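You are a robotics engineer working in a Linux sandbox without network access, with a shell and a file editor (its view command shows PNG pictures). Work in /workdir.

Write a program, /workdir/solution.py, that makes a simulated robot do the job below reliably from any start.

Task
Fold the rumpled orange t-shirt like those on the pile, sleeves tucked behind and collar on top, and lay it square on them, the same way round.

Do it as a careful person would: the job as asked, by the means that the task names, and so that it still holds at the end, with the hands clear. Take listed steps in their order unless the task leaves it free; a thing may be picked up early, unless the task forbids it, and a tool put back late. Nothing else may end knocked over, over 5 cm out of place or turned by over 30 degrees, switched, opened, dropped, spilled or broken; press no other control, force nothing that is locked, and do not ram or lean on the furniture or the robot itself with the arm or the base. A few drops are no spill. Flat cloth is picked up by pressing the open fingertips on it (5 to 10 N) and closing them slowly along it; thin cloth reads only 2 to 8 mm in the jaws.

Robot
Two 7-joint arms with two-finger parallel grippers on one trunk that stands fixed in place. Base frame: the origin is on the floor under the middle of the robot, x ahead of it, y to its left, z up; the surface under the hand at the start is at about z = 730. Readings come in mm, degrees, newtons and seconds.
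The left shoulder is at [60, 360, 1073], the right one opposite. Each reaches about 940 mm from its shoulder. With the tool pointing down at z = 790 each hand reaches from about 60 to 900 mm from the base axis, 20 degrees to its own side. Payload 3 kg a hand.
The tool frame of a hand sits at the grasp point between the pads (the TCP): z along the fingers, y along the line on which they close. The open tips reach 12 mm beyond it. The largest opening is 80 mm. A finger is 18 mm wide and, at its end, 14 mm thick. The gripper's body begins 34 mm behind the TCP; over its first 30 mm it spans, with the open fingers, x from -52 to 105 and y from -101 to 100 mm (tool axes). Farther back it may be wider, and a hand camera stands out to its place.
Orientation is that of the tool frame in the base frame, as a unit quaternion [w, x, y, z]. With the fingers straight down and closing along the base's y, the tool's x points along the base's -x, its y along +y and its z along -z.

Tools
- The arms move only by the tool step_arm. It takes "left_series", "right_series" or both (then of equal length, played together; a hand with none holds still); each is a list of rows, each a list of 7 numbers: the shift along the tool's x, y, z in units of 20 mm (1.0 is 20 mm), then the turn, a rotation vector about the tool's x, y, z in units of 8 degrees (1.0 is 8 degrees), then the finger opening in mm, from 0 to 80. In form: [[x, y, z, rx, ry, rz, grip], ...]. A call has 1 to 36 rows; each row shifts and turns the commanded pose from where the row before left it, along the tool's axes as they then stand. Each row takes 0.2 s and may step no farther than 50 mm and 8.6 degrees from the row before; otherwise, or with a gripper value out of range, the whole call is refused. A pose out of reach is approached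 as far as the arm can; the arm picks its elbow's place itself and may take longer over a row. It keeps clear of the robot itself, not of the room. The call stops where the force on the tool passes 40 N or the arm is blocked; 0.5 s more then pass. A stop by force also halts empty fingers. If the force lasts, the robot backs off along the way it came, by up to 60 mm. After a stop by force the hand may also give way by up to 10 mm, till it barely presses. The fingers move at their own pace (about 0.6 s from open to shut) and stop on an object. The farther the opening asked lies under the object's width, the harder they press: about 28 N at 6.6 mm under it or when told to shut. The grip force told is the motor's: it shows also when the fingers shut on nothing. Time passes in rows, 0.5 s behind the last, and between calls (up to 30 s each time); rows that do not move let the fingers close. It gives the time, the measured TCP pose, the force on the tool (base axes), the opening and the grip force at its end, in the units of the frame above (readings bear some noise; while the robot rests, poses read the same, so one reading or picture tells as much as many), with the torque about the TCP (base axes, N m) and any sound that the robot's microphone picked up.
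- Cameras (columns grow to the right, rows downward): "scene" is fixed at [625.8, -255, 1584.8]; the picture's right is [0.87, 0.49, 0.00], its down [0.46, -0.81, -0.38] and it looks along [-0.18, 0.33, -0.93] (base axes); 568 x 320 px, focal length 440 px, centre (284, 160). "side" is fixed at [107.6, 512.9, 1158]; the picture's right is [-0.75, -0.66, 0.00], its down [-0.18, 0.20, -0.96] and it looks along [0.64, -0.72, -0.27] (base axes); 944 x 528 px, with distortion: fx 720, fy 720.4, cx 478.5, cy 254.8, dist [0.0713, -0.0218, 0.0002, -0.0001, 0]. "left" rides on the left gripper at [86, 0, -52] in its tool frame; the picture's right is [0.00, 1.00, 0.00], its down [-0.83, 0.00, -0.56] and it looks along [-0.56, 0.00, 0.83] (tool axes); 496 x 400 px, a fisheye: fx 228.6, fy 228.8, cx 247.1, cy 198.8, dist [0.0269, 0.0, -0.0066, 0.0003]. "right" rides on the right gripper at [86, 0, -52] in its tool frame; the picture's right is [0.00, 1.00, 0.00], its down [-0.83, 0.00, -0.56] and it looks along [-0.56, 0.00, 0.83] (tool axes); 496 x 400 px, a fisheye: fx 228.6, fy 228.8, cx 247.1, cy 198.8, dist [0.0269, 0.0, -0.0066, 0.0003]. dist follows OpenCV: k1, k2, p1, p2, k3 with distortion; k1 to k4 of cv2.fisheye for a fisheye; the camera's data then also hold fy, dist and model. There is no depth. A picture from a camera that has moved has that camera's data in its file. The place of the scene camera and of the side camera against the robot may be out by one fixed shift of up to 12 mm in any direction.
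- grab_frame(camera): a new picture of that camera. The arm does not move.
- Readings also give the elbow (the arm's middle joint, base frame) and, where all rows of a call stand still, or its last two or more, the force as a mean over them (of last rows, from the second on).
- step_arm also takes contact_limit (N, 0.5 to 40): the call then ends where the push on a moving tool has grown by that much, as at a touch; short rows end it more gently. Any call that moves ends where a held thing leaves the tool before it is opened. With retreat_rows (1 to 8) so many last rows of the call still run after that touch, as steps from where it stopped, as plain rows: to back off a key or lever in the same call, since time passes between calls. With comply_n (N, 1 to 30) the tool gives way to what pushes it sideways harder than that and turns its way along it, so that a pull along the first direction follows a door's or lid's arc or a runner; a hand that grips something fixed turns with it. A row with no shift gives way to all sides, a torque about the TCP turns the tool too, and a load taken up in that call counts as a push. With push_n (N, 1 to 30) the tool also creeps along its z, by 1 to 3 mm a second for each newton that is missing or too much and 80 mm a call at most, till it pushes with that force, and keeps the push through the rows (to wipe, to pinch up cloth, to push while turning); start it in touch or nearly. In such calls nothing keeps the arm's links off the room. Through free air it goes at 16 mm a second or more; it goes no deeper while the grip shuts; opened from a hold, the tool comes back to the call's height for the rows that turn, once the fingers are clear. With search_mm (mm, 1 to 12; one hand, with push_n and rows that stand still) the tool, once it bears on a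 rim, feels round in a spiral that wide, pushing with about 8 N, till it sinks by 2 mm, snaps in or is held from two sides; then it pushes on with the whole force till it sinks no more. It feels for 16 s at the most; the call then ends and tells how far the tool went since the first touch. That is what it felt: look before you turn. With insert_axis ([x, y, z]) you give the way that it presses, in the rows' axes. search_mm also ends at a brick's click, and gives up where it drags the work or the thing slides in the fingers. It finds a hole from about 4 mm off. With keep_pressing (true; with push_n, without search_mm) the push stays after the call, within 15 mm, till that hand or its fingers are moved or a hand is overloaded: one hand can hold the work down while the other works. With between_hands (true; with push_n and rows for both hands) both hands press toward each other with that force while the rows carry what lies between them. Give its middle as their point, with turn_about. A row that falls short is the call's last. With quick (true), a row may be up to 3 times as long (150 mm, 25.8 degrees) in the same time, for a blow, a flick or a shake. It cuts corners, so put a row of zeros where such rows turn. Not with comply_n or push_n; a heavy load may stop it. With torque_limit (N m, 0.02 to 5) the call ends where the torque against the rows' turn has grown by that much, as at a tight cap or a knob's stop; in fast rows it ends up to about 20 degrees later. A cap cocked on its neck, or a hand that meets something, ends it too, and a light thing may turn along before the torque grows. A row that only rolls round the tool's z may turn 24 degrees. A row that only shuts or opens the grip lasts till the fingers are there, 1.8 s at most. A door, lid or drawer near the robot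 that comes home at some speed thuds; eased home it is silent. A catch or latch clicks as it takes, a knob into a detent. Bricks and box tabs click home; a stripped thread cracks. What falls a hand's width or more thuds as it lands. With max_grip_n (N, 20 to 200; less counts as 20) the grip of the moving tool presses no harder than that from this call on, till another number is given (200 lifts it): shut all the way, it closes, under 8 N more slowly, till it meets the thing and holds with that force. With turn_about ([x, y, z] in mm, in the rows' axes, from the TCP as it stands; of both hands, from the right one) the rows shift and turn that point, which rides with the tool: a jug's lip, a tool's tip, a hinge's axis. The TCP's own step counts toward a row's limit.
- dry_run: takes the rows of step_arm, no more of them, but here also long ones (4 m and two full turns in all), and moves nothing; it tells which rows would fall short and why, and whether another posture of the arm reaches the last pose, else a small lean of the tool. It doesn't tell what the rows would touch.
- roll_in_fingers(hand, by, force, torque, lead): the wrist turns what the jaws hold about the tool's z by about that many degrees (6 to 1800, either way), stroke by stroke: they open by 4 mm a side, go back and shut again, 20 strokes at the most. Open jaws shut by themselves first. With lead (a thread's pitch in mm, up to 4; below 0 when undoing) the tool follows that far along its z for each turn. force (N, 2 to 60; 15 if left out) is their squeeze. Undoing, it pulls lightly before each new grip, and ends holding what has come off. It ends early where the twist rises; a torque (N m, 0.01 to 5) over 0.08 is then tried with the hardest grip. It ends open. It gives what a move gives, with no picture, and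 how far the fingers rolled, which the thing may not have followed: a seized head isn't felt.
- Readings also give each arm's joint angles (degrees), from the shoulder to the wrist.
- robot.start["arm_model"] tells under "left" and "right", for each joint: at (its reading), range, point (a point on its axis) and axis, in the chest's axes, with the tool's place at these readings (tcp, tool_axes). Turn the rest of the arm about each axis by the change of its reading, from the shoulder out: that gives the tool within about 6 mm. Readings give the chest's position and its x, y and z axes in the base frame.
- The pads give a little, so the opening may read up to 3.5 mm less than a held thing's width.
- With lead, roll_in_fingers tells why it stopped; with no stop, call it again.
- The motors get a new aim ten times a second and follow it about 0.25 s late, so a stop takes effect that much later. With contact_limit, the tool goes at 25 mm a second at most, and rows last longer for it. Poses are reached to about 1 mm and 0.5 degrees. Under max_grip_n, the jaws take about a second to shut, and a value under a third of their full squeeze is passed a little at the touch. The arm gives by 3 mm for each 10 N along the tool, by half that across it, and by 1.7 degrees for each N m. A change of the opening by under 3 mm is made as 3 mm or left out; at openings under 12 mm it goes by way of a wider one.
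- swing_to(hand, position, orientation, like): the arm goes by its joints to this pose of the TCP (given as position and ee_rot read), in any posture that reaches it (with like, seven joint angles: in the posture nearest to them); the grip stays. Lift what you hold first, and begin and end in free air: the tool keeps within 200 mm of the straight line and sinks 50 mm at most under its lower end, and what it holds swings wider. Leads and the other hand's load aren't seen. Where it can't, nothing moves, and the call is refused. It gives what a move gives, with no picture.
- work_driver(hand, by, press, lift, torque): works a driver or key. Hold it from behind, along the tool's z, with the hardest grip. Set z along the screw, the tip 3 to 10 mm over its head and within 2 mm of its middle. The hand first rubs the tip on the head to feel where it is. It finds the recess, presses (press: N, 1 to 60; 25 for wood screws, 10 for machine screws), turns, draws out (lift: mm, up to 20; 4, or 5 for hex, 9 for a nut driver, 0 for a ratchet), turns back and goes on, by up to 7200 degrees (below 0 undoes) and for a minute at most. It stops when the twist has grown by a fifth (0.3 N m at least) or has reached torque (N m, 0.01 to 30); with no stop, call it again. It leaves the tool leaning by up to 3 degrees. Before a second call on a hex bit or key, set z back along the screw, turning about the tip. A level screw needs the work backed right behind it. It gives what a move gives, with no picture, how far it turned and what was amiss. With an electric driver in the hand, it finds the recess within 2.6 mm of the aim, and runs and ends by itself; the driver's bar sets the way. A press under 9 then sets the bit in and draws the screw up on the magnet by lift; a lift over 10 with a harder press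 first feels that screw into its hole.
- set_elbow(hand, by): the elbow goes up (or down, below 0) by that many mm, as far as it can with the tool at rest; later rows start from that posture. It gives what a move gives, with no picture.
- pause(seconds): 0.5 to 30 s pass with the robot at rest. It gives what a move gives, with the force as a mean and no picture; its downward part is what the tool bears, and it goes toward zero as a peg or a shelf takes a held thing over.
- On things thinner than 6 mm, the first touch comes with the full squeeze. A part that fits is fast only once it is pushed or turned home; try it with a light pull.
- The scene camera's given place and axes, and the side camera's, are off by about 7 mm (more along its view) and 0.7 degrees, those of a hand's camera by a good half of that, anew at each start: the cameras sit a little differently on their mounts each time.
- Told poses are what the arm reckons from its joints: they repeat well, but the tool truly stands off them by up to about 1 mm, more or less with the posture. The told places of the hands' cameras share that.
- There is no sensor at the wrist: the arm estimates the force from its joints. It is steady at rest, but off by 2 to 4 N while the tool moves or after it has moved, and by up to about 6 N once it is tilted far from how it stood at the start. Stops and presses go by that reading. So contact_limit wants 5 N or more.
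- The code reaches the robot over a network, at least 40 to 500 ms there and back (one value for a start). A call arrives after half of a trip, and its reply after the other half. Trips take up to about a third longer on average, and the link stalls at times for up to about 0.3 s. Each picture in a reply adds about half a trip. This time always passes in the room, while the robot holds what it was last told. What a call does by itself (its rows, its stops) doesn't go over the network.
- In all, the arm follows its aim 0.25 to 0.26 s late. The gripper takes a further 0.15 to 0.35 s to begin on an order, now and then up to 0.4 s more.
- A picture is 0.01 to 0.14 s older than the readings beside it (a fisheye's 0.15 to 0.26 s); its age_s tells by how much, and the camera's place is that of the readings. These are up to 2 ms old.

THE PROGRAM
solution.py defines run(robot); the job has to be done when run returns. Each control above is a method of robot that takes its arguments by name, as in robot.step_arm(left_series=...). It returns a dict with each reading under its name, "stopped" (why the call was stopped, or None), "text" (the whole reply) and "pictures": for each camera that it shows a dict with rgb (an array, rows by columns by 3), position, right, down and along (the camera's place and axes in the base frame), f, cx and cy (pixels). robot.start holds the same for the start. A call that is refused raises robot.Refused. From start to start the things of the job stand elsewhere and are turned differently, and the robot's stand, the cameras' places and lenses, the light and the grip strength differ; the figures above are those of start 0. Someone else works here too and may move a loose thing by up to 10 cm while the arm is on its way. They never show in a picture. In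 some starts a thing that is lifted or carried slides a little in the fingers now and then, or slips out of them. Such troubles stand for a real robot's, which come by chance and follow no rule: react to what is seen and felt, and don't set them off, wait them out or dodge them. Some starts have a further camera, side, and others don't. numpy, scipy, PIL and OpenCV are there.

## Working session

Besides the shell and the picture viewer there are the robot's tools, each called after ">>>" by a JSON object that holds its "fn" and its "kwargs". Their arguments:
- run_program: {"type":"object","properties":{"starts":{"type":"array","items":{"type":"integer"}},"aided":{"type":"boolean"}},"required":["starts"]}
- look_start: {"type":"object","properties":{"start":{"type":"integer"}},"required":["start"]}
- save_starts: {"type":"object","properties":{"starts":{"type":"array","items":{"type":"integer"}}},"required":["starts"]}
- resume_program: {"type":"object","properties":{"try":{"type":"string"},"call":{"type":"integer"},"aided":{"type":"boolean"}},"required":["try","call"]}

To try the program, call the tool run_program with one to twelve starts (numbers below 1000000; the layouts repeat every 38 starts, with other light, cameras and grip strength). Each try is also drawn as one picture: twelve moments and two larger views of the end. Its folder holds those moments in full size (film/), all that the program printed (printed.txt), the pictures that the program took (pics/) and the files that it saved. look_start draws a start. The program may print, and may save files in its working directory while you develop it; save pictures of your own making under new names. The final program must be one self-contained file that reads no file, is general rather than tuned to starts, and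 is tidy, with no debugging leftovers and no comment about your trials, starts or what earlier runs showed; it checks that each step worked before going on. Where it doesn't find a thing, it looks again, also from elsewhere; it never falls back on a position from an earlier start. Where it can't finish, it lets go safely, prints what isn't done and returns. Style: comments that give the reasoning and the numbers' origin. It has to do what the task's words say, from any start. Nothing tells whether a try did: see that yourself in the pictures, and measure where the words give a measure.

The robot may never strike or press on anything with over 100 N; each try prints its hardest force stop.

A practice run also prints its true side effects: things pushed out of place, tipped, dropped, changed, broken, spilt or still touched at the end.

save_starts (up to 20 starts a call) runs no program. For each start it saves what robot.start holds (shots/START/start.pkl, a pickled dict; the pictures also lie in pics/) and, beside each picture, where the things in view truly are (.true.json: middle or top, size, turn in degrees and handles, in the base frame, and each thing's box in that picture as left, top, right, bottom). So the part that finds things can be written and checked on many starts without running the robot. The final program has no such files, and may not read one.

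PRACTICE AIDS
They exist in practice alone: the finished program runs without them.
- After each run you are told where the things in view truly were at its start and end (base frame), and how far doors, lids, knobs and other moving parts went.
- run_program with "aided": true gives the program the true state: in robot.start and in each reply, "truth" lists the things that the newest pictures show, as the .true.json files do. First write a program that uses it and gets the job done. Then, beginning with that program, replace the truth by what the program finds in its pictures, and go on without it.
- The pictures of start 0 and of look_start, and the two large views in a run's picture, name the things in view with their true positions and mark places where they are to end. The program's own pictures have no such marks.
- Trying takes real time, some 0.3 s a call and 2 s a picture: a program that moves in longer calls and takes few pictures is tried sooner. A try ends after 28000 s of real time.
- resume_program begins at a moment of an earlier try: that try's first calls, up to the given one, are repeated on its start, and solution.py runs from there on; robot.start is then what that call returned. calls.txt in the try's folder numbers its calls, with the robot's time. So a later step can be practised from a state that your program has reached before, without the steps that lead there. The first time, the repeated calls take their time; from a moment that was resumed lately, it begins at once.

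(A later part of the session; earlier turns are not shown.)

```bash
cd /workdir && cat src/b_vision.py src/b2_shape.py
```

```text
# ---------------------------------------------------------------- seeing

CELL = 2.0                              # mm a pixel in the plan view, about what the cameras resolve
PLAN_X = np.arange(100.0, 1260.0, CELL)     # rows of the plan view
PLAN_Y = np.arange(-1000.0, 900.0, CELL)    # its columns


def project(camera, points):
    """Pixels of base-frame points in a hand's fisheye, and whether each is in free view."""
    ray = points - camera["position"]
    x, y, z = ray @ camera["right"], ray @ camera["down"], ray @ camera["along"]
    r = np.hypot(x, y) + 1e-9
    angle = np.arctan2(r, z)
    bent = angle * np.polyval([*camera["dist"][::-1], 1.0], angle ** 2)
    u = camera["cx"] + camera["f"] * bent * x / r
    v = camera["cy"] + camera["fy"] * bent * y / r
    height, width = camera["rgb"].shape[:2]
    inside = (angle < 1.02) & (u > 2) & (u < width - 3) & (v > 2) & (v < height - 3)
    # The fingertips begin 13 degrees below the camera's axis, the gripper's body at 36;
    # open fingers leave a window of 14 degrees to each side between them.
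    below, aside = np.arctan2(y, z), np.arctan2(abs(x), z)
    free = (below < np.radians(13)) | ((below < np.radians(35)) & (aside < np.radians(14)))
    return u, v, inside & free


def balanced(rgb):
    """Colours as shares of the grey table's, which takes out exposure and colour cast."""
    pixels = rgb.reshape(-1, 3)[::7].astype(np.float32) + 1
    grey = pixels[(np.ptp(pixels, axis=1) < 0.3 * pixels.max(1)) & (pixels.mean(1) > 60)]
    if len(grey) < 100:
        grey = pixels
    bright = grey.mean(1)
    table = np.median(grey[bright >= np.median(bright)], 0)
    return (rgb.astype(np.float32) + 3) / (table + 3)


class Plan:
    """The pictures of one moment, laid on a level plane at the given height."""

    def __init__(self, cameras, height, screen=None):
        """screen: the corners of a box, behind which nothing counts as seen."""
        self.cameras = cameras
        grid = np.stack(np.broadcast_arrays(PLAN_X[:, None], PLAN_Y[None], height), -1).astype(np.float32)
        total, weight = 0.0, 0.0
        for camera in cameras:
            u, v, free = project(camera, grid)
            if screen is not None:
                eye = np.asarray(camera["position"])
                shade = eye[:2] + (screen - eye)[:, :2] * ((height - eye[2]) / (screen[:, 2:] - eye[2]))
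                free &= ~filled(cv2.convexHull(shade.astype(np.float32))[:, 0])
            colour = cv2.remap(balanced(camera["rgb"]), u.astype(np.float32), v.astype(np.float32), cv2.INTER_LINEAR)
            # Steep views count most: raised cloth is displaced least in them.
            ray = grid - camera["position"]
            share = free * (ray[..., 2] ** 2 / np.sum(ray ** 2, -1)) ** 6
            total, weight = total + colour * share[..., None], weight + share
        self.seen = weight > 1e-7
        self.colour = np.where(self.seen[..., None], total / np.maximum(weight, 1e-7)[..., None], 1.0).astype(np.float32)
        smooth = cv2.GaussianBlur(self.colour, (0, 0), 0.8)
        self.light = smooth.mean(2)
        self.red = np.log(smooth[..., 0] / smooth[..., 1])
        self.yellow = np.log(smooth[..., 1] / smooth[..., 2])
        # Against the table, red and yellow read 0.5 and 0.55 on the cloth, 0.22 and 0.35 on
        # wicker, and 0.07 and 0.3 on the print's cream ground.
        self.orange = (self.red > 0.31) & (self.yellow > 0.12)
        self.cream = opened((self.red < 0.14) & (self.red > -0.03) & (self.yellow > 0.17) & (self.light > 0.6), 3)

    def garments(self):
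        """Filled masks of all orange things."""
        cloth = self.orange | (self.cream & grown(opened(self.orange, 5), 12))
        cloth = opened(cv2.morphologyEx(cloth.astype(np.uint8), cv2.MORPH_CLOSE, disc(2)), 2)
        found = []
        for contour in cv2.findContours(cloth.astype(np.uint8), cv2.RETR_EXTERNAL, cv2.CHAIN_APPROX_NONE)[0]:
            mask = cv2.drawContours(np.zeros(cloth.shape, np.uint8), [contour], -1, 1, -1) > 0
            if area(mask & self.orange) > 2500:
                found.append(mask)
        return found

    def prints(self):
        """Middle and heading (toward the collar) of each whole print: an oval of about 112 x 143 mm,
        lying across the chest, with a green dot on the collar's side."""
        ground = cv2.morphologyEx(self.cream.astype(np.uint8), cv2.MORPH_CLOSE, disc(8))
        found = []
        for contour in cv2.findContours(ground, cv2.RETR_EXTERNAL, cv2.CHAIN_APPROX_NONE)[0]:
            if cv2.contourArea(contour) * CELL ** 2 < 5000:
                continue
            oval = cv2.fillConvexPoly(np.zeros_like(ground), cv2.convexHull(contour), 1) > 0
            green = points_of(oval & (self.red < -0.15) & (self.yellow > 0.05))
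            if 8500 < area(oval) < 17000 and len(green) > 10:
                points = points_of(oval)
                middle = points.mean(0)
                by_dot = heading(green.mean(0) - middle)
                by_oval = wrap(heading(np.linalg.eigh(np.cov(points.T))[1][:, 0]), by_dot, 180)
                # A slanting view shears the two headings opposite ways, so their mean holds.
                found.append((middle, (by_dot + by_oval) / 2 + 1.3))
        return found


def disc(radius):
    n = 2 * int(round(radius / CELL)) + 1
    return cv2.getStructuringElement(cv2.MORPH_ELLIPSE, (n, n))


def opened(mask, radius):
    return cv2.morphologyEx(mask.astype(np.uint8), cv2.MORPH_OPEN, disc(radius)) > 0


def grown(mask, radius):
    return cv2.distanceTransform((~mask).astype(np.uint8), cv2.DIST_L2, 5) * CELL <= radius


def area(mask):
    return float(np.count_nonzero(mask)) * CELL ** 2


def points_of(mask):
    return np.stack([PLAN_X[rows], PLAN_Y[columns]], 1)


def outline(mask):
    contours = cv2.findContours(mask.astype(np.uint8), cv2.RETR_EXTERNAL, cv2.CHAIN_APPROX_NONE)[0]
    pixels = max(contours, key=len)[:, 0]
    return np.stack([PLAN_X[pixels[:, 1]], PLAN_Y[pixels[:, 0]]], 1)


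def filled(polygon):
    pixels = (np.asarray(polygon)[:, ::-1] - [PLAN_Y[0], PLAN_X[0]]) / CELL
    mask = np.zeros((len(PLAN_X), len(PLAN_Y)), np.uint8)
    return cv2.fillPoly(mask, [np.round(pixels * 8).astype(np.int32)], 1, shift=3) > 0


def tip_direction(mask, tip, radius=45.0):
    """The way that a tip of the outline points."""
    points = points_of(mask)
    return unit(tip - points[np.linalg.norm(points - tip, axis=1) < radius].mean(0))


# ---------------------------------------------------------------- the shirt's cut

# Measured on the shirt lying flat, in mm: (down from the collar, out from the middle line).
LENGTH, HALF_WIDTH = 468.0, 175.0
NECK, SHOULDER_SEAM, SLEEVE_TIP = (0.0, 56.0), (58.0, 150.0), (137.0, 266.0)
CUFF_END, ARMPIT = (221.0, 198.0), (203.0, 164.0)
HALF_CUT = np.array([(14.0, 0.0), (11.0, 35.0), NECK, (14.0, 68.0), SHOULDER_SEAM, (95.0, 213.0), SLEEVE_TIP,
                     CUFF_END, ARMPIT, (LENGTH, HALF_WIDTH), (LENGTH, 0.0)])
CUT = np.vstack([HALF_CUT, HALF_CUT[-2:0:-1] * [1, -1]])


def resampled(polygon, step=5.0):
    """Evenly spaced points of a closed outline, with their outward normals."""
    x, y = np.asarray(polygon, float).T
    if np.sum(x * np.roll(y, -1) - y * np.roll(x, -1)) < 0:
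        x, y = x[::-1], y[::-1]
    x, y = np.append(x, x[0]), np.append(y, y[0])
    run = np.concatenate([[0], np.cumsum(np.hypot(np.diff(x), np.diff(y)))])
    at = np.arange(0, run[-1], step)
    points = np.stack([np.interp(at, run, x), np.interp(at, run, y)], 1)
    along = np.roll(points, -2, 0) - np.roll(points, 2, 0)
    along /= np.linalg.norm(along, axis=1, keepdims=True) + 1e-9
    return points, along[:, ::-1] * [1, -1]


def turned(degrees):
    c, s = way(degrees)
    return np.array([[c, -s], [s, c]])


class Lie:
    """Where the cut lies best in an outline, of which only a part has to match."""

    def __init__(self, mask, cut=CUT, weights=None):
        self.mask = mask
        self.rim, self.normals = resampled(outline(mask))
        self.cut, self.cut_normals = resampled(cut)
        # Straight sides and hem match any fold line, so the shaped upper edge counts for more.
        self.weights = np.where(self.cut[:, 0] < CUFF_END[0] + 2, 1.0, 0.35)
        self.tree = cKDTree(self.rim)
        found = [self._refined(*guess) for guess in self._voted()]
        self.score, self.angle, self.origin, self.matched = max(found, key=lambda f: f[0])

    def _voted(self):
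        """Each pair of points with like normals votes for the shift that joins them."""
        peaks = []
        for angle in range(0, 360, 4):
            rotation = turned(angle)
            i, j = np.nonzero(self.cut_normals @ rotation.T @ self.normals.T > np.cos(np.radians(12)))
            shifts = self.rim[j] - self.cut[i] @ rotation.T
            cells = np.floor((shifts - shifts.min(0)) / 6).astype(int)
            votes = np.zeros(cells.max(0) + 1, np.float32)
            np.add.at(votes, tuple(cells.T), self.weights[i])
            votes = cv2.GaussianBlur(votes, (0, 0), 1.0)
            best = np.unravel_index(np.argmax(votes), votes.shape)
            peaks.append((votes[best], angle, shifts.min(0) + (np.array(best) + 0.5) * 6))
        return [p[1:] for p in sorted(peaks, key=lambda p: -p[0])[:14]]

    def _refined(self, angle, origin):
        for spread in (14, 12, 10, 8, 7, 6, 6, 6):
            arms, normals = self.cut @ turned(angle).T, self.cut_normals @ turned(angle).T
            distance, j = self.tree.query(arms + origin)
            matched = np.exp(-(distance / spread) ** 2 / 2) * (np.sum(normals * self.normals[j], 1) > 0.85)
            share = (matched * self.weights)[:, None]
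            rows = np.column_stack([normals, (arms[:, 0] * normals[:, 1] - arms[:, 1] * normals[:, 0]) / 200])
            error = np.sum((self.rim[j] - arms - origin) * normals, 1)
            step = np.linalg.solve(rows.T @ (rows * share) + 0.5 * np.eye(3), (rows * share).T @ error)
            origin, angle = origin + step[:2], angle + np.degrees(step[2] / 200)
        # Folds only take cloth inward, so what lies outside the cut speaks against a match.
        spilled = area(self.mask & ~grown(filled(self.cut @ turned(angle).T + origin), 12))
        return 5.0 * np.sum(share) - spilled / 150, wrap(angle), origin, matched

    def place(self, down, out):
        return self.origin + turned(self.angle) @ [down, out]

    def local(self, points):
        return (np.asarray(points) - self.origin) @ turned(self.angle)
```

```bash
cd /workdir && cat src/c_job.py src/z_dev.py dev/build.sh
```

```text
# ---------------------------------------------------------------- the job

TABLE = 730.0
PILE_TOP = TABLE + 41.0                 # two folded shirts
PILE_SIZE = np.array([244.0, 215.0])
WIDTH = 206.0                           # of the folded shirt; those on the pile show 205 to 210


def jaws_across(hand, direction):
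    """Yaw at which the jaws close across that direction, within the wrist's easy range."""
    return wrap(heading(direction), -45 * OUT[hand], 180)


def across_reach(x, radius):
    """How far past the robot's middle a hand gets at that x, within that radius of its shoulder."""
    return np.sqrt(radius ** 2 - (x - SHOULDER["left"][0]) ** 2) - SHOULDER["left"][1]


def edge_point(mask, inside, direction):
    """Where a ray from inside a mask leaves it for good."""
    points = inside + np.arange(0.0, 400.0)[:, None] * direction
    cells = np.round((points - [PLAN_X[0], PLAN_Y[0]]) / CELL).astype(int)
    cells = np.clip(cells, 0, np.array(mask.shape) - 1)
    hits = np.nonzero(mask[cells[:, 0], cells[:, 1]])[0]
    if not len(hits):
        raise Trouble("no cloth where it should lie")
    return points[hits[-1]]


class Frame:
    """Axes of something that lies on the table: along its length, and across to the left of that."""

    def __init__(self, origin, angle):
        self.origin, self.angle = np.asarray(origin, float), float(angle)
        self.along, self.across = way(angle), way(angle + 90)

    def place(self, along, across):
        return self.origin + along * self.along + across * self.across

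    def local(self, points):
        return (np.asarray(points) - self.origin) @ turned(self.angle)

    def box(self, size):
        return np.array([self.place(i * size[0] / 2, j * size[1] / 2) for i, j in ((1, 1), (1, -1), (-1, -1), (-1, 1))])


def find_pile(cameras):
    """The pile by its print, which lies 57 mm from its middle and 10 mm under its highest point.
    A shirt that lies open shows a print too, but has more cloth round it."""
    plan = Plan(cameras, PILE_TOP - 10)
    piles = [Frame(middle + 57 * way(angle) - 4 * way(angle + 90), angle) for middle, angle in plan.prints()]

    def crowded(pile):
        ring = filled(pile.box(PILE_SIZE + 110)) & ~filled(pile.box(PILE_SIZE + 50))
        return area(ring & plan.orange) / area(ring)

    piles = [p for p in piles if crowded(p) < 0.35]
    return min(piles, key=crowded) if piles else None


def side_line(frame, mask, side, stations):
    """How far out the cloth reaches on that side, at each station along the frame."""
    return np.array([frame.local(edge_point(mask, frame.place(s, 0), side * frame.across))[1] for s in stations])


class Job:
    def __init__(self, robot):
        self.arms = Arms(robot)

    # ------------------------------------------------------------ looking

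    def overview(self, x, y, z=400.0):
        arms = self.arms
        arms.move({h: [dict(z=max(arms.aim[h][2], TABLE + 110)),
                       dict(x=x, y=y + 200 * OUT[h], z=TABLE + z, yaw=-90 * OUT[h], pitch=-5, roll=0, grip=80)] for h in HANDS})
        return [arms.picture(h) for h in HANDS]

    def survey(self):
        arms, T = self.arms, TABLE
        arms.move({h: [dict(x=480, y=-70 + 260 * OUT[h], z=T + 490, yaw=0, pitch=-5, roll=0, grip=80)] for h in HANDS})
        ahead = [arms.picture(h) for h in HANDS]
        inward = self.overview(500, 0, 470)
        plan = Plan(inward, T)
        band = (PLAN_Y > -250) & (PLAN_Y < 250)
        rises = np.mean((plan.light[6:] > 1.07 * plan.light[:-6])[:, band] & (plan.seen[:-6] & ~plan.orange[:-6] & ~plan.orange[6:])[:, band], 1)
        rows = np.nonzero((rises > 0.55) & (PLAN_X[3:-3] < 600))[0]
        self.near = PLAN_X[3 + rows[-1]] - 17
        self.pile = find_pile(ahead[1:]) or find_pile(inward[1:]) or find_pile(ahead[:1])
        if self.pile is None:
            raise Trouble("the pile does not show")
        pile_left = self.pile.box(PILE_SIZE)[:, 1].max()
        plan = Plan(ahead + inward, T + 65)
        wicker = opened(cv2.morphologyEx(((plan.yellow > 0.18) & (plan.red > 0.08)).astype(np.uint8), cv2.MORPH_CLOSE, disc(8)), 20)
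        wicker &= (PLAN_X[:, None] > self.near + 400) & (PLAN_X[:, None] < self.near + 680) & (PLAN_Y > pile_left + 380) & ~grown(np.any(plan.garments(), 0), 30)
        self.basket = points_of(wicker)[:, 1].min() if area(wicker) > 5000 else 600.0
        self.settle(pile_left)
        log('near', self.near, 'pile', self.pile.origin.round(), round(self.pile.angle, 1), 'left', round(pile_left), 'basket', self.basket, 'yc', round(self.yc), 'xn', self.xn)
        dbg('survey', plan, masks=[wicker], polys=[self.pile.box(PILE_SIZE)])
        return ahead + inward

    def settle(self, pile_left):
        self.xn = max(self.near + 28, 370 if self.basket > 150 else 335)
        least = -across_reach(self.xn + WIDTH - 18, 790) + LENGTH / 2 - 12
        self.yc = max(pile_left + 36 + LENGTH / 2, np.clip(self.basket - 190, least, least + 30))

    def shirt_in(self, cameras, height=4.0):
        corners = self.pile.box(PILE_SIZE + 8)
        plan = Plan(cameras, TABLE + height, np.vstack([np.column_stack([corners, [z] * 4]) for z in (TABLE, PILE_TOP - 6)]))
        things = plan.garments()
        if not things:
            raise Trouble("the shirt does not show")
        return plan, opened(max(things, key=area), 5)

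    def look(self, tag):
        plan, shirt = self.shirt_in(self.overview(self.xn + 130, self.yc))
        lie = Lie(shirt)
        lie.face_up = area(shirt & plan.cream) > 2500
        log(tag, 'score', round(lie.score), 'angle', round(lie.angle, 1), lie.origin.round(), 'up', lie.face_up)
        dbg(tag, plan, polys=[CUT @ turned(lie.angle).T + lie.origin])
        return lie

    # ------------------------------------------------------------ handling

    def pinch(self, spots, opening=44.0, surface=TABLE + 3.0, scoop=(0.0, 0.0), pitch=None, approach=True):
        """Press the open fingertips on the cloth and close them. spots: place and yaw for each hand."""
        arms = self.arms
        z = surface + TIP
        pitch = {h: level_pitch(h, [*p, z], yaw, (pitch or {}).get(h, 0.0)) for h, (p, yaw) in spots.items()}
        down = {h: dict(xy=p, yaw=yaw, pitch=pitch[h], roll=0, grip=opening) for h, (p, yaw) in spots.items()}
        arms.move({h: [dict(down[h], z=z + 100)] * approach + [dict(down[h], z=z + 12)] for h in spots}, ease=1)
        for attempt in range(2):
            low = {h: z + 1 + (opening / 2 + 7) * abs(arms.axes(h)[2, 1]) + 9 * abs(arms.axes(h)[2, 0]) for h in spots}
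            arms.move({h: [dict(xy=spots[h][0], z=low[h], grip=opening)] for h in spots}, pace=6)
            rows = {h: [dict(), dict()] + [dict(xy=p + np.multiply(scoop, k)) for k in (0.5, 1.0) if np.any(scoop)] + [dict(grip=0), dict()] for h, (p, _) in spots.items()}
            try:
                arms.rows(rows, push_n=7.0)
            except Trouble as trouble:
                log('pinch trouble', trouble)
            log('pinched', {h: arms.opening(h) for h in spots})
            if min(arms.opening(h) for h in spots) > 1.2 and not arms.now['stopped']:
                return
            arms.move({h: [dict(z=z + 14, grip=opening)] for h in spots})
        raise Trouble("a pinch caught nothing")

    def release(self, hands, opening=36.0):
        self.arms.move({h: [dict(grip=opening)] for h in hands})

    def draw_out(self, tip, direction, middle):
        """The left hand lifts the shirt by a tip and lays its lowest end out on the table."""
        arms, T = self.arms, TABLE
        arms.move({'right': [dict(x=450, y=-450, z=1150, yaw=90)]})
        self.pinch({'left': (tip - 20 * direction, jaws_across('left', direction))})
        xw, ya = max(self.near + 180, 450), max(self.pile.box(PILE_SIZE)[:, 1].max() + 70, -150)
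        arms.move({'left': [dict(xy=(tip + middle) / 2, z=T + 250, pitch=0), dict(x=xw, y=ya, z=T + 600, yaw=0)]}, ease=2, wait=2)
        for yaw, enough in ((0, 390), (-170, 385), (-40, 372), (20, 350)):
            arms.move({'left': [dict(y=ya + 20, z=T + 560, yaw=yaw), dict(y=ya + 190, z=T + 495), dict(y=ya + 480, z=T + 290)],
                       'right': [dict(), dict(), dict(x=xw, y=ya + 60, z=T + 330, yaw=90, pitch=-15)]}, ease=2)
            plan, shirt = self.shirt_in([arms.picture('right')])
            rim = outline(shirt)
            rim = rim[rim[:, 1] < arms.at('left')[1] - 150]
            tail = rim[np.argmax(np.linalg.norm(rim - arms.at('left')[:2], axis=1))]
            reach = np.linalg.norm(tail - arms.at('left')[:2])
            log('tail', tail, round(reach))
            dbg('tail', plan, [tail], masks=[shirt])
            if reach > enough:
                return tail, tip_direction(shirt, tail), min(reach, 408)
            arms.move({'right': [dict(x=450, y=-450, z=1150), dict()], 'left': [dict(y=ya + 350, z=T + 450), dict(y=ya, z=T + 600)]}, ease=2, wait=2)
        raise Trouble("the lowest corner keeps curling under")

    def open_up(self, cameras):
        arms, T = self.arms, TABLE
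        plan, heap = self.shirt_in(cameras, 8)
        rim = outline(heap)
        middle = points_of(heap).mean(0)
        tip = rim[np.argmax((rim - middle)[:, 1] + 0.5 * np.linalg.norm(rim - middle, axis=1))]
        dbg('heap', plan, [tip], masks=[heap])
        tail, d, reach = self.draw_out(tip, tip_direction(heap, tip), middle)
        self.pinch({'right': (tail - 22 * d, wrap(heading(d) + 90, 0, 180))})
        yc, xn = self.yc, self.xn
        yd, half = yc + 30, (reach + 92) / 2
        x0 = min(xn + 380, 890)
        arms.move({'left': [dict(z=T + 400), dict(x=x0, y=yd + half, yaw=-90)],
                   'right': [dict(z=T + 200, pitch=0), dict(x=x0, y=yd - half, z=T + 400, yaw=0)]}, ease=2, wait=2)
        arms.move({h: [dict(x=x0 - 110, z=T + 335), dict(x=xn + 10, z=T + 70)] for h in HANDS}, ease=2)
        arms.move({'left': [dict(y=yd + half - 15, z=T + 35)], 'right': [dict(z=T + 50)]})
        self.release(['left'], 50)
        arms.move({'left': [dict(z=T + 150), dict(x=xn + 170, y=yd + 90, z=T + 400, pitch=-10, grip=80)]})
        plan, shirt = self.shirt_in([arms.picture('left')], 6)
        lie = Lie(shirt)
        side = 1 if lie.place(*SLEEVE_TIP)[0] > lie.place(SLEEVE_TIP[0], -SLEEVE_TIP[1])[0] else -1
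        shoulder = lie.place(55, 118 * side)
        log('diagonal', round(lie.score), round(lie.angle), shoulder.round(), 'print', area(shirt & plan.cream))
        dbg('diag', plan, [shoulder], polys=[CUT @ turned(lie.angle).T + lie.origin])
        if lie.score < 380:
            raise Trouble("the collar does not show")
        self.pinch({'left': (shoulder, wrap(lie.angle, -90, 180))})
        self.hang_and_lay(reach - 8, 55, right=dict(pitch=30), rise=25)

    def hang_and_lay(self, span, top, right={}, rise=0.0, tilt=0.0):
        arms, T, xn = self.arms, TABLE, self.xn
        drop = 385.0
        y = {'left': self.yc + LENGTH / 2 - top, 'right': self.yc + LENGTH / 2 - top - span}
        x0 = min(xn + 450, *(60 + np.sqrt(885 ** 2 - (y[h] - SHOULDER[h][1]) ** 2) for h in HANDS))
        dz = {'left': 0.0, 'right': rise}
        more = {'left': {}, 'right': right}
        arms.move({h: [dict(z=T + 130), dict(x=x0 - 130, y=y[h], z=T + drop + 20 + dz[h], **{**dict(yaw=-90 * OUT[h], pitch=0), **more[h]}), dict(x=x0)] for h in HANDS}, ease=2, wait=3)
        snap('hang')
        arms.move({h: [dict(x=x0 - 110, z=T + drop - 50 + dz[h]), dict(x=xn + 45, z=T + 50 + dz[h] / 2, pitch=more[h].get('pitch', 0) / 2),
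                       dict(x=xn + 8 - dz[h] / 2, z=T + 28, roll=tilt * OUT[h], pitch=0)] for h in HANDS}, ease=2)
        self.release(HANDS)

    def turn_over(self, lie):
        side = 1 if lie.place(0, 100)[0] > lie.place(0, -100)[0] else -1
        along, out = way(lie.angle), way(lie.angle + 90 * side)
        t = WIDTH / 2 + 7 if lie.face_up else 128.0
        top = edge_point(lie.mask, lie.place(150, t * side), -along)
        rim = outline(lie.mask)
        corner = rim[np.argmax(rim @ unit(along + 0.8 * out))]
        hem = edge_point(lie.mask, corner - (HALF_WIDTH - t) * out - 100 * along, along)
        log('turn_over top', lie.local(top).round(), 'corner', lie.local(corner).round(), 'hem', lie.local(hem).round())
        top, hem = top + 15 * along, hem - 15 * along
        self.pinch({h: (p, wrap(lie.angle, -90 * OUT[h], 180)) for h, p in zip(HANDS, (top, hem))}, opening=36)
        span = np.linalg.norm(hem - top) + (0, 6, 12)[V(3)]
        log('span', round(span))
        self.hang_and_lay(span, lie.local(top)[0], tilt=22.0)

    def far_flap(self, lie):
        arms, T = self.arms, TABLE
        frame = Frame(lie.origin, lie.angle)            # along runs to the hem, across away from the robot
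        stations = np.arange(70.0, 441.0, 37.0)
        near = side_line(frame, lie.mask, -1, stations)
        slope, offset = np.polyfit(stations, near, 1)
        log('near edge', near.round().tolist())
        frame = Frame(frame.place(0, offset + WIDTH / 2), frame.angle + np.degrees(slope))
        rim = outline(lie.mask)
        corner = rim[np.argmax(rim @ unit(frame.along + 0.8 * frame.across))]
        tip = rim[np.argmax(rim @ frame.across)]
        log('corner', frame.local(corner).round(), 'tip', frame.local(tip).round())
        opening = 36.0
        inner = {'left': tip - 34 * frame.across - 2 * frame.along, 'right': corner - 38 * frame.across - 16 * frame.along}
        scoop = (0.0, 1.0)[V(2)]
        self.pinch({h: (inner[h] + opening / 2 * frame.across, wrap(frame.angle, -90 * OUT[h], 180)) for h in HANDS},
                   opening=opening, scoop=-scoop * opening / 2 * frame.across)
        steps = {}
        for h, loop, height in zip(HANDS, (16.0, 11.0), (26.0, 30.0)):
            s, t = frame.local(inner[h])
            start, goal = t + (1 - scoop) * opening / 2, WIDTH - t + loop
            middle, r = (start + goal) / 2, (start - goal) / 2
            steps[h] = [dict(xy=frame.place(s, middle + r * np.cos(a)), z=T + 16 + (height - 16) * a / np.pi + (0.7 * r + 5) * np.sin(a), roll=20 * OUT[h] * a / np.pi)
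                        for a in np.linspace(0, np.pi, 9)[1:]]
        arms.move(steps, pace=30, ease=1)
        snap('flap')
        self.release(HANDS, 30)
        if V(2, 2):
            arms.move({h: [dict(xy=arms.aim[h][:2] - 30 * frame.across, z=arms.aim[h][2] + 6)] for h in HANDS}, pace=15)
        return frame

    def half_fold(self, frame):
        arms, T = self.arms, TABLE
        plan, strip = self.shirt_in(self.overview(self.xn + 110, self.yc), 10)
        stations = np.array([60.0, 100.0, 150.0, 230.0, 320.0, 380.0, 435.0])
        near, far = (side_line(frame, strip, side, stations) for side in (-1, 1))
        slope, offset = np.polyfit(stations, (near + far) / 2, 1)
        log('strip', near.round().tolist(), far.round().tolist(), 'widths', (far - near).round().tolist())
        frame = Frame(frame.place(0, offset), frame.angle + np.degrees(slope))
        frame = Frame(frame.place(np.percentile(frame.local(points_of(strip))[:, 0], 0.1), 0), frame.angle)
        dbg('strip', plan, [frame.origin], masks=[strip])
        opening, aside = 36.0, max(np.mean((far - near)[-2:]) / 2 - 19, 82)
        t = {'left': aside, 'right': -aside}
        hem = {h: frame.local(edge_point(strip, frame.place(300, t[h]), frame.along))[0] for h in HANDS}
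        log('hem', hem)
        yaw = {'left': frame.angle - 90, 'right': frame.angle + 90}
        spots = {h: (frame.place(hem[h] - 28 + opening / 2, t[h]), yaw[h]) for h in HANDS}
        scoop = (0.0, 1.0)[V(2)]
        # Both wrists come in leaning to their own sides, which keeps the left forearm off the right hand.
        arms.move({h: [dict(xy=spots[h][0] + [0, 130 * OUT[h]], z=T + 200, yaw=yaw[h], pitch=0, roll=15, grip=opening),
                       dict(xy=spots[h][0], z=T + 90, roll=15, pitch=15 if h == 'right' else 0)] for h in HANDS})
        self.pinch(spots, opening, TABLE + 5, -scoop * opening / 2 * frame.along, pitch={'right': 15}, approach=False)
        snap('hem')
        steps = {}
        x, y = frame.place(30, t['right'])
        pull = max(y - across_reach(x, 835), 0)
        if pull > 0:
            arms.move({h: [dict(z=T + 62), dict(xy=arms.aim[h][:2] + (pull + 8) * frame.along)] for h in HANDS}, pace=20)
            frame = Frame(frame.place(pull, 0), frame.angle)
            log('pulled', round(pull))
        for h in HANDS:
            start, goal = frame.local(arms.aim[h][:2])[0] + 8 * (pull > 0), 28 + (0, 20)[V(2, 6)]
            middle, r = (start + goal) / 2, (start - goal) / 2
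            high = (0.9, 0.7)[V(2, 3)]
            steps[h] = [dict(xy=frame.place(middle + r * np.cos(a), t[h]), z=T + 18 + 24 * a / np.pi + high * r * np.sin(a), roll=min(15, 18 * a), pitch=arms.aim[h][4] * (1 - a / np.pi))
                        for a in np.linspace(0, np.pi, 9)[1:]]
        arms.move(steps, pace=30, ease=1)
        snap('half')
        self.release(HANDS, 30)
        if V(2, 2):
            arms.move({h: [dict(xy=arms.aim[h][:2] - 28 * frame.along, z=arms.aim[h][2] + 6)] for h in HANDS}, pace=15)
        arms.move({h: [dict(y=arms.aim[h][1] + 10 * OUT[h], z=T + 110), dict(y=arms.aim[h][1] + (100 if h == 'left' else -200), z=T + 200)] for h in HANDS})
        return frame

    def carry(self, frame):
        arms, T = self.arms, TABLE
        plan, bundle = self.shirt_in(self.overview(self.xn + 110, self.yc + 60, 350), 18)
        points = frame.local(points_of(bundle))
        s1 = np.percentile(points[:, 0], 99.5)
        t = np.mean(np.percentile(points[points[:, 0] > s1 - 70, 1], [1, 99]))
        fold = edge_point(bundle, frame.place(100, t), frame.along)
        log('bundle', np.percentile(points, [0.3, 99.7], axis=0).round().tolist())
        dbg('bundle', plan, [fold], masks=[bundle])
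        arms.move({'left': [dict(x=450, y=560, z=T + 380)], 'right': [dict(xy=self.pile.origin + [0, -30], z=T + 330, yaw=90, pitch=-20)]})
        picture = arms.picture('right')
        pile = find_pile([picture])
        if pile is None:
            raise Trouble("the pile does not show")
        self.pile = pile
        log('pile', pile.origin.round(), round(pile.angle, 1))
        dbg('pile', Plan([picture], PILE_TOP - 10), polys=[pile.box(PILE_SIZE)])
        bite, opening = (30, 44, 22)[V(3, 4)], 60
        cramped = np.linalg.norm(pile.place(-100, 0) - SHOULDER['right'][:2]) < 300
        hand = 'left' if cramped and np.linalg.norm(pile.place(150, 0) - SHOULDER['left'][:2]) < 850 else 'right'
        if hand == 'left':
            arms.move({'right': [dict(x=330, y=-780, z=T + 420)]})
        k = OUT[hand]
        self.pinch({hand: (fold - (bite - opening / 2) * frame.along, frame.angle - 90 * k)}, opening=opening, surface=T + 6)
        Z = PILE_TOP
        start = arms.aim[hand][:2].copy()
        arms.move({hand: [dict(xy=start - 10 * frame.along, z=T + 90, pitch=0), dict(xy=start - 50 * frame.along, z=T + 200), dict(xy=start - 70 * frame.along, z=T + 260), dict(z=Z + 285),
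                          dict(xy=pile.place(150, 0), yaw=wrap(pile.angle) - 90 * k), dict(z=Z + 262)]}, pace=35, ease=2, wait=3)
        snap('carry')
        arms.move({hand: [dict(xy=pile.place(s, 0), z=Z + z, roll=k * roll) for s, z, roll in ((100, 235, 6), (40, 200, 15), (-40, 125, 27), (-80, 60, 35), (-98, 30, 35))]}, pace=25, ease=1)
        snap('placed')
        self.release([hand], 44)
        arms.move({hand: [dict(xy=pile.place(-125, 0), z=Z + 85), dict(xy=pile.origin + [0, 30 * k], z=T + 330, yaw=-90 * k, pitch=-20, roll=0, grip=80)]})
        dbg('end', Plan([arms.picture(hand)], T + 65), polys=[pile.box(PILE_SIZE)])
        snap('end')


def run(robot):
    job = Job(robot)
    job.open_up(job.survey())
    lie = job.look('laid')
    for _ in range(3):
        if lie.score < 380:
            raise Trouble("not open")
        was_up = lie.face_up
        job.turn_over(lie)
        lie = job.look('turned')
        if was_up:
            break
    job.carry(job.half_fold(job.far_flap(lie)))

# DEV
import time as _time, pickle as _pickle, os as _os, traceback as _tb
_STARTS={'[592.8, 198.4, 1058.6]': 0, '[514.4, 235.2, 1042.1]': 1, '[429.2, 320.9, 1070.9]': 2, '[593.8, 146.2, 1058.7]': 3, '[605.8, 155.3, 1085.8]': 4, '[603.1, 122.6, 1071.9]': 5, '[407.8, -46.7, 1083.3]': 6, '[640.3, 276.7, 1090.0]': 7, '[603.7, 276.4, 1009.8]': 8, '[515.4, 243.8, 1014.1]': 9, '[536.8, 280.1, 995.9]': 10, '[529.8, 281.0, 1090.2]': 11, '[408.7, 37.9, 1090.3]': 12, '[482.7, 48.1, 1039.8]': 13, '[657.0, 116.0, 1085.8]': 14, '[587.3, 182.0, 1079.2]': 15, '[520.4, 96.4, 1094.5]': 16, '[580.0, 249.8, 1060.4]': 17, '[407.6, 47.4, 1056.2]': 18, '[648.6, 177.1, 1030.0]': 19, '[652.1, 178.7, 1081.7]': 20, '[520.4, 294.4, 1069.3]': 21, '[491.5, 219.6, 1036.4]': 22, '[545.7, 90.3, 1001.1]':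 23, '[577.3, 173.0, 1096.2]': 24, '[547.9, 265.8, 1085.6]': 25, '[544.4, 225.6, 1058.1]': 26, '[664.5, 197.8, 1021.5]': 27, '[489.9, 257.4, 1068.9]': 28, '[679.6, 126.8, 1073.0]': 29, '[630.8, 204.4, 997.8]': 30, '[561.2, 165.0, 1013.3]': 31, '[551.9, 116.9, 1090.2]': 32, '[607.6, 211.7, 1002.3]': 33, '[606.2, 228.7, 993.7]': 34, '[616.6, 222.6, 1092.1]': 35, '[656.9, 184.3, 1058.1]': 36, '[577.7, 278.0, 1048.0]': 37}
_S={'n':0,'shots':0,'robot':None}
_ORDER=[0,1,2,3,6,7,10,11,13,16,26,28]
def V(n,every=1):
    k=_ORDER.index(_S['n']) if _S['n'] in _ORDER else _S['n']
    return k//every%n
def log(*a):
    with open('log.txt','a') as f: print(*a,file=f)
def _r(v): return np.round(np.array(v,float)).astype(int).tolist()
class _Log:
    def __init__(s,robot):
        s.r=robot; s.start=robot.start; s.Refused=robot.Refused; s.t0=_time.time(); s.n=0; s.last=None
    def __getattr__(s,name):
        def call(**k):
            rep=getattr(s.r,name)(**k); s.n+=1
            if name=='dry_run':
                log(f'#{s.n} dry',rep['text'][:300]); return rep
            if name=='grab_frame':
                tr=[t for t in rep.get('truth') or [] if t['name']=='orange t-shirt']
                txt=' '.join(f"{a}={np.array(t[a]).tolist()}".replace('.0','').replace(' ','') for t in tr for a in t if a not in('name','box','centre'))
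                if txt!=s.last: log(f"#{s.n} pic {k['camera']}",txt)
                s.last=txt
                return rep
            n=len(k.get('left_series') or k.get('right_series') or [])
            extra=[l for l in rep['text'].split('\n') if 'reach' in l or 'sound' in l or 'heard' in l]
            log(f"#{s.n} [{_time.time()-s.t0:.0f}s t={rep['t']}] {name[:4]} {n}",{a:b for a,b in k.items() if 'series' not in a} or '',
              *[f"| {h[0]} {_r(rep[h+'_position'])} F{_r(rep[h+'_wrist_force'])} w{rep[h+'_grip_width']} q{_r(rep[h+'_joint angles'])}".replace(', ',',') for h in HANDS if h+'_series' in k or name!='step_arm'],rep['stopped'] or '',*extra)
            return rep
        return call
def dbg(tag,plan,points=(),polys=(),masks=()):
    _S['shots']+=1
    im=np.clip(plan.colour*200,0,255).astype(np.uint8)[:,:,::-1].copy()
    px=lambda p:np.round((np.asarray(p,float)[...,:2][...,::-1]-[PLAN_Y[0],PLAN_X[0]])/CELL).astype(np.int32)
    for m in masks: cv2.drawContours(im,cv2.findContours(m.astype(np.uint8),cv2.RETR_LIST,cv2.CHAIN_APPROX_NONE)[0],-1,(255,0,255),1)
    for p in polys: cv2.polylines(im,[px(p)],True,(0,160,0),1)
    for p in points: cv2.circle(im,tuple(px(p).tolist()),3,(255,0,0),-1)
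    cv2.imwrite(f"d{_S['shots']:02d}_{tag}.png",im[::-1,::-1])
    _pickle.dump(plan.cameras,open(f"d{_S['shots']:02d}_{tag}.pkl",'wb'))
def snap(tag):
    _S['shots']+=1; r=_S['robot']
    for cam in ('side','scene'):
        if cam in _S['cams'] and (cam=='side' or tag!='hang'):
            cv2.imwrite(f"s{_S['shots']:02d}_{tag}_{cam}.jpg",r.grab_frame(camera=cam)['pictures'][cam]['rgb'][:,:,::-1])
_run=run
def run(robot):
    _S['n']=_STARTS.get(str(robot.start['left_position']),0); _S['robot']=_Log(robot); _S['cams']=list(robot.start['pictures']) or ['side','scene']
    log('start',_S['n'],_os.getcwd())
    try: _run(_S['robot'])
    except Exception as e:
        log(_tb.format_exc()); print('EXC',repr(e)[:100])
cd /workdir; cat src/a_motion.py src/b_vision.py src/b2_shape.py src/c_job.py src/z_dev.py > solution.py; python3 -m py_compile solution.py
```

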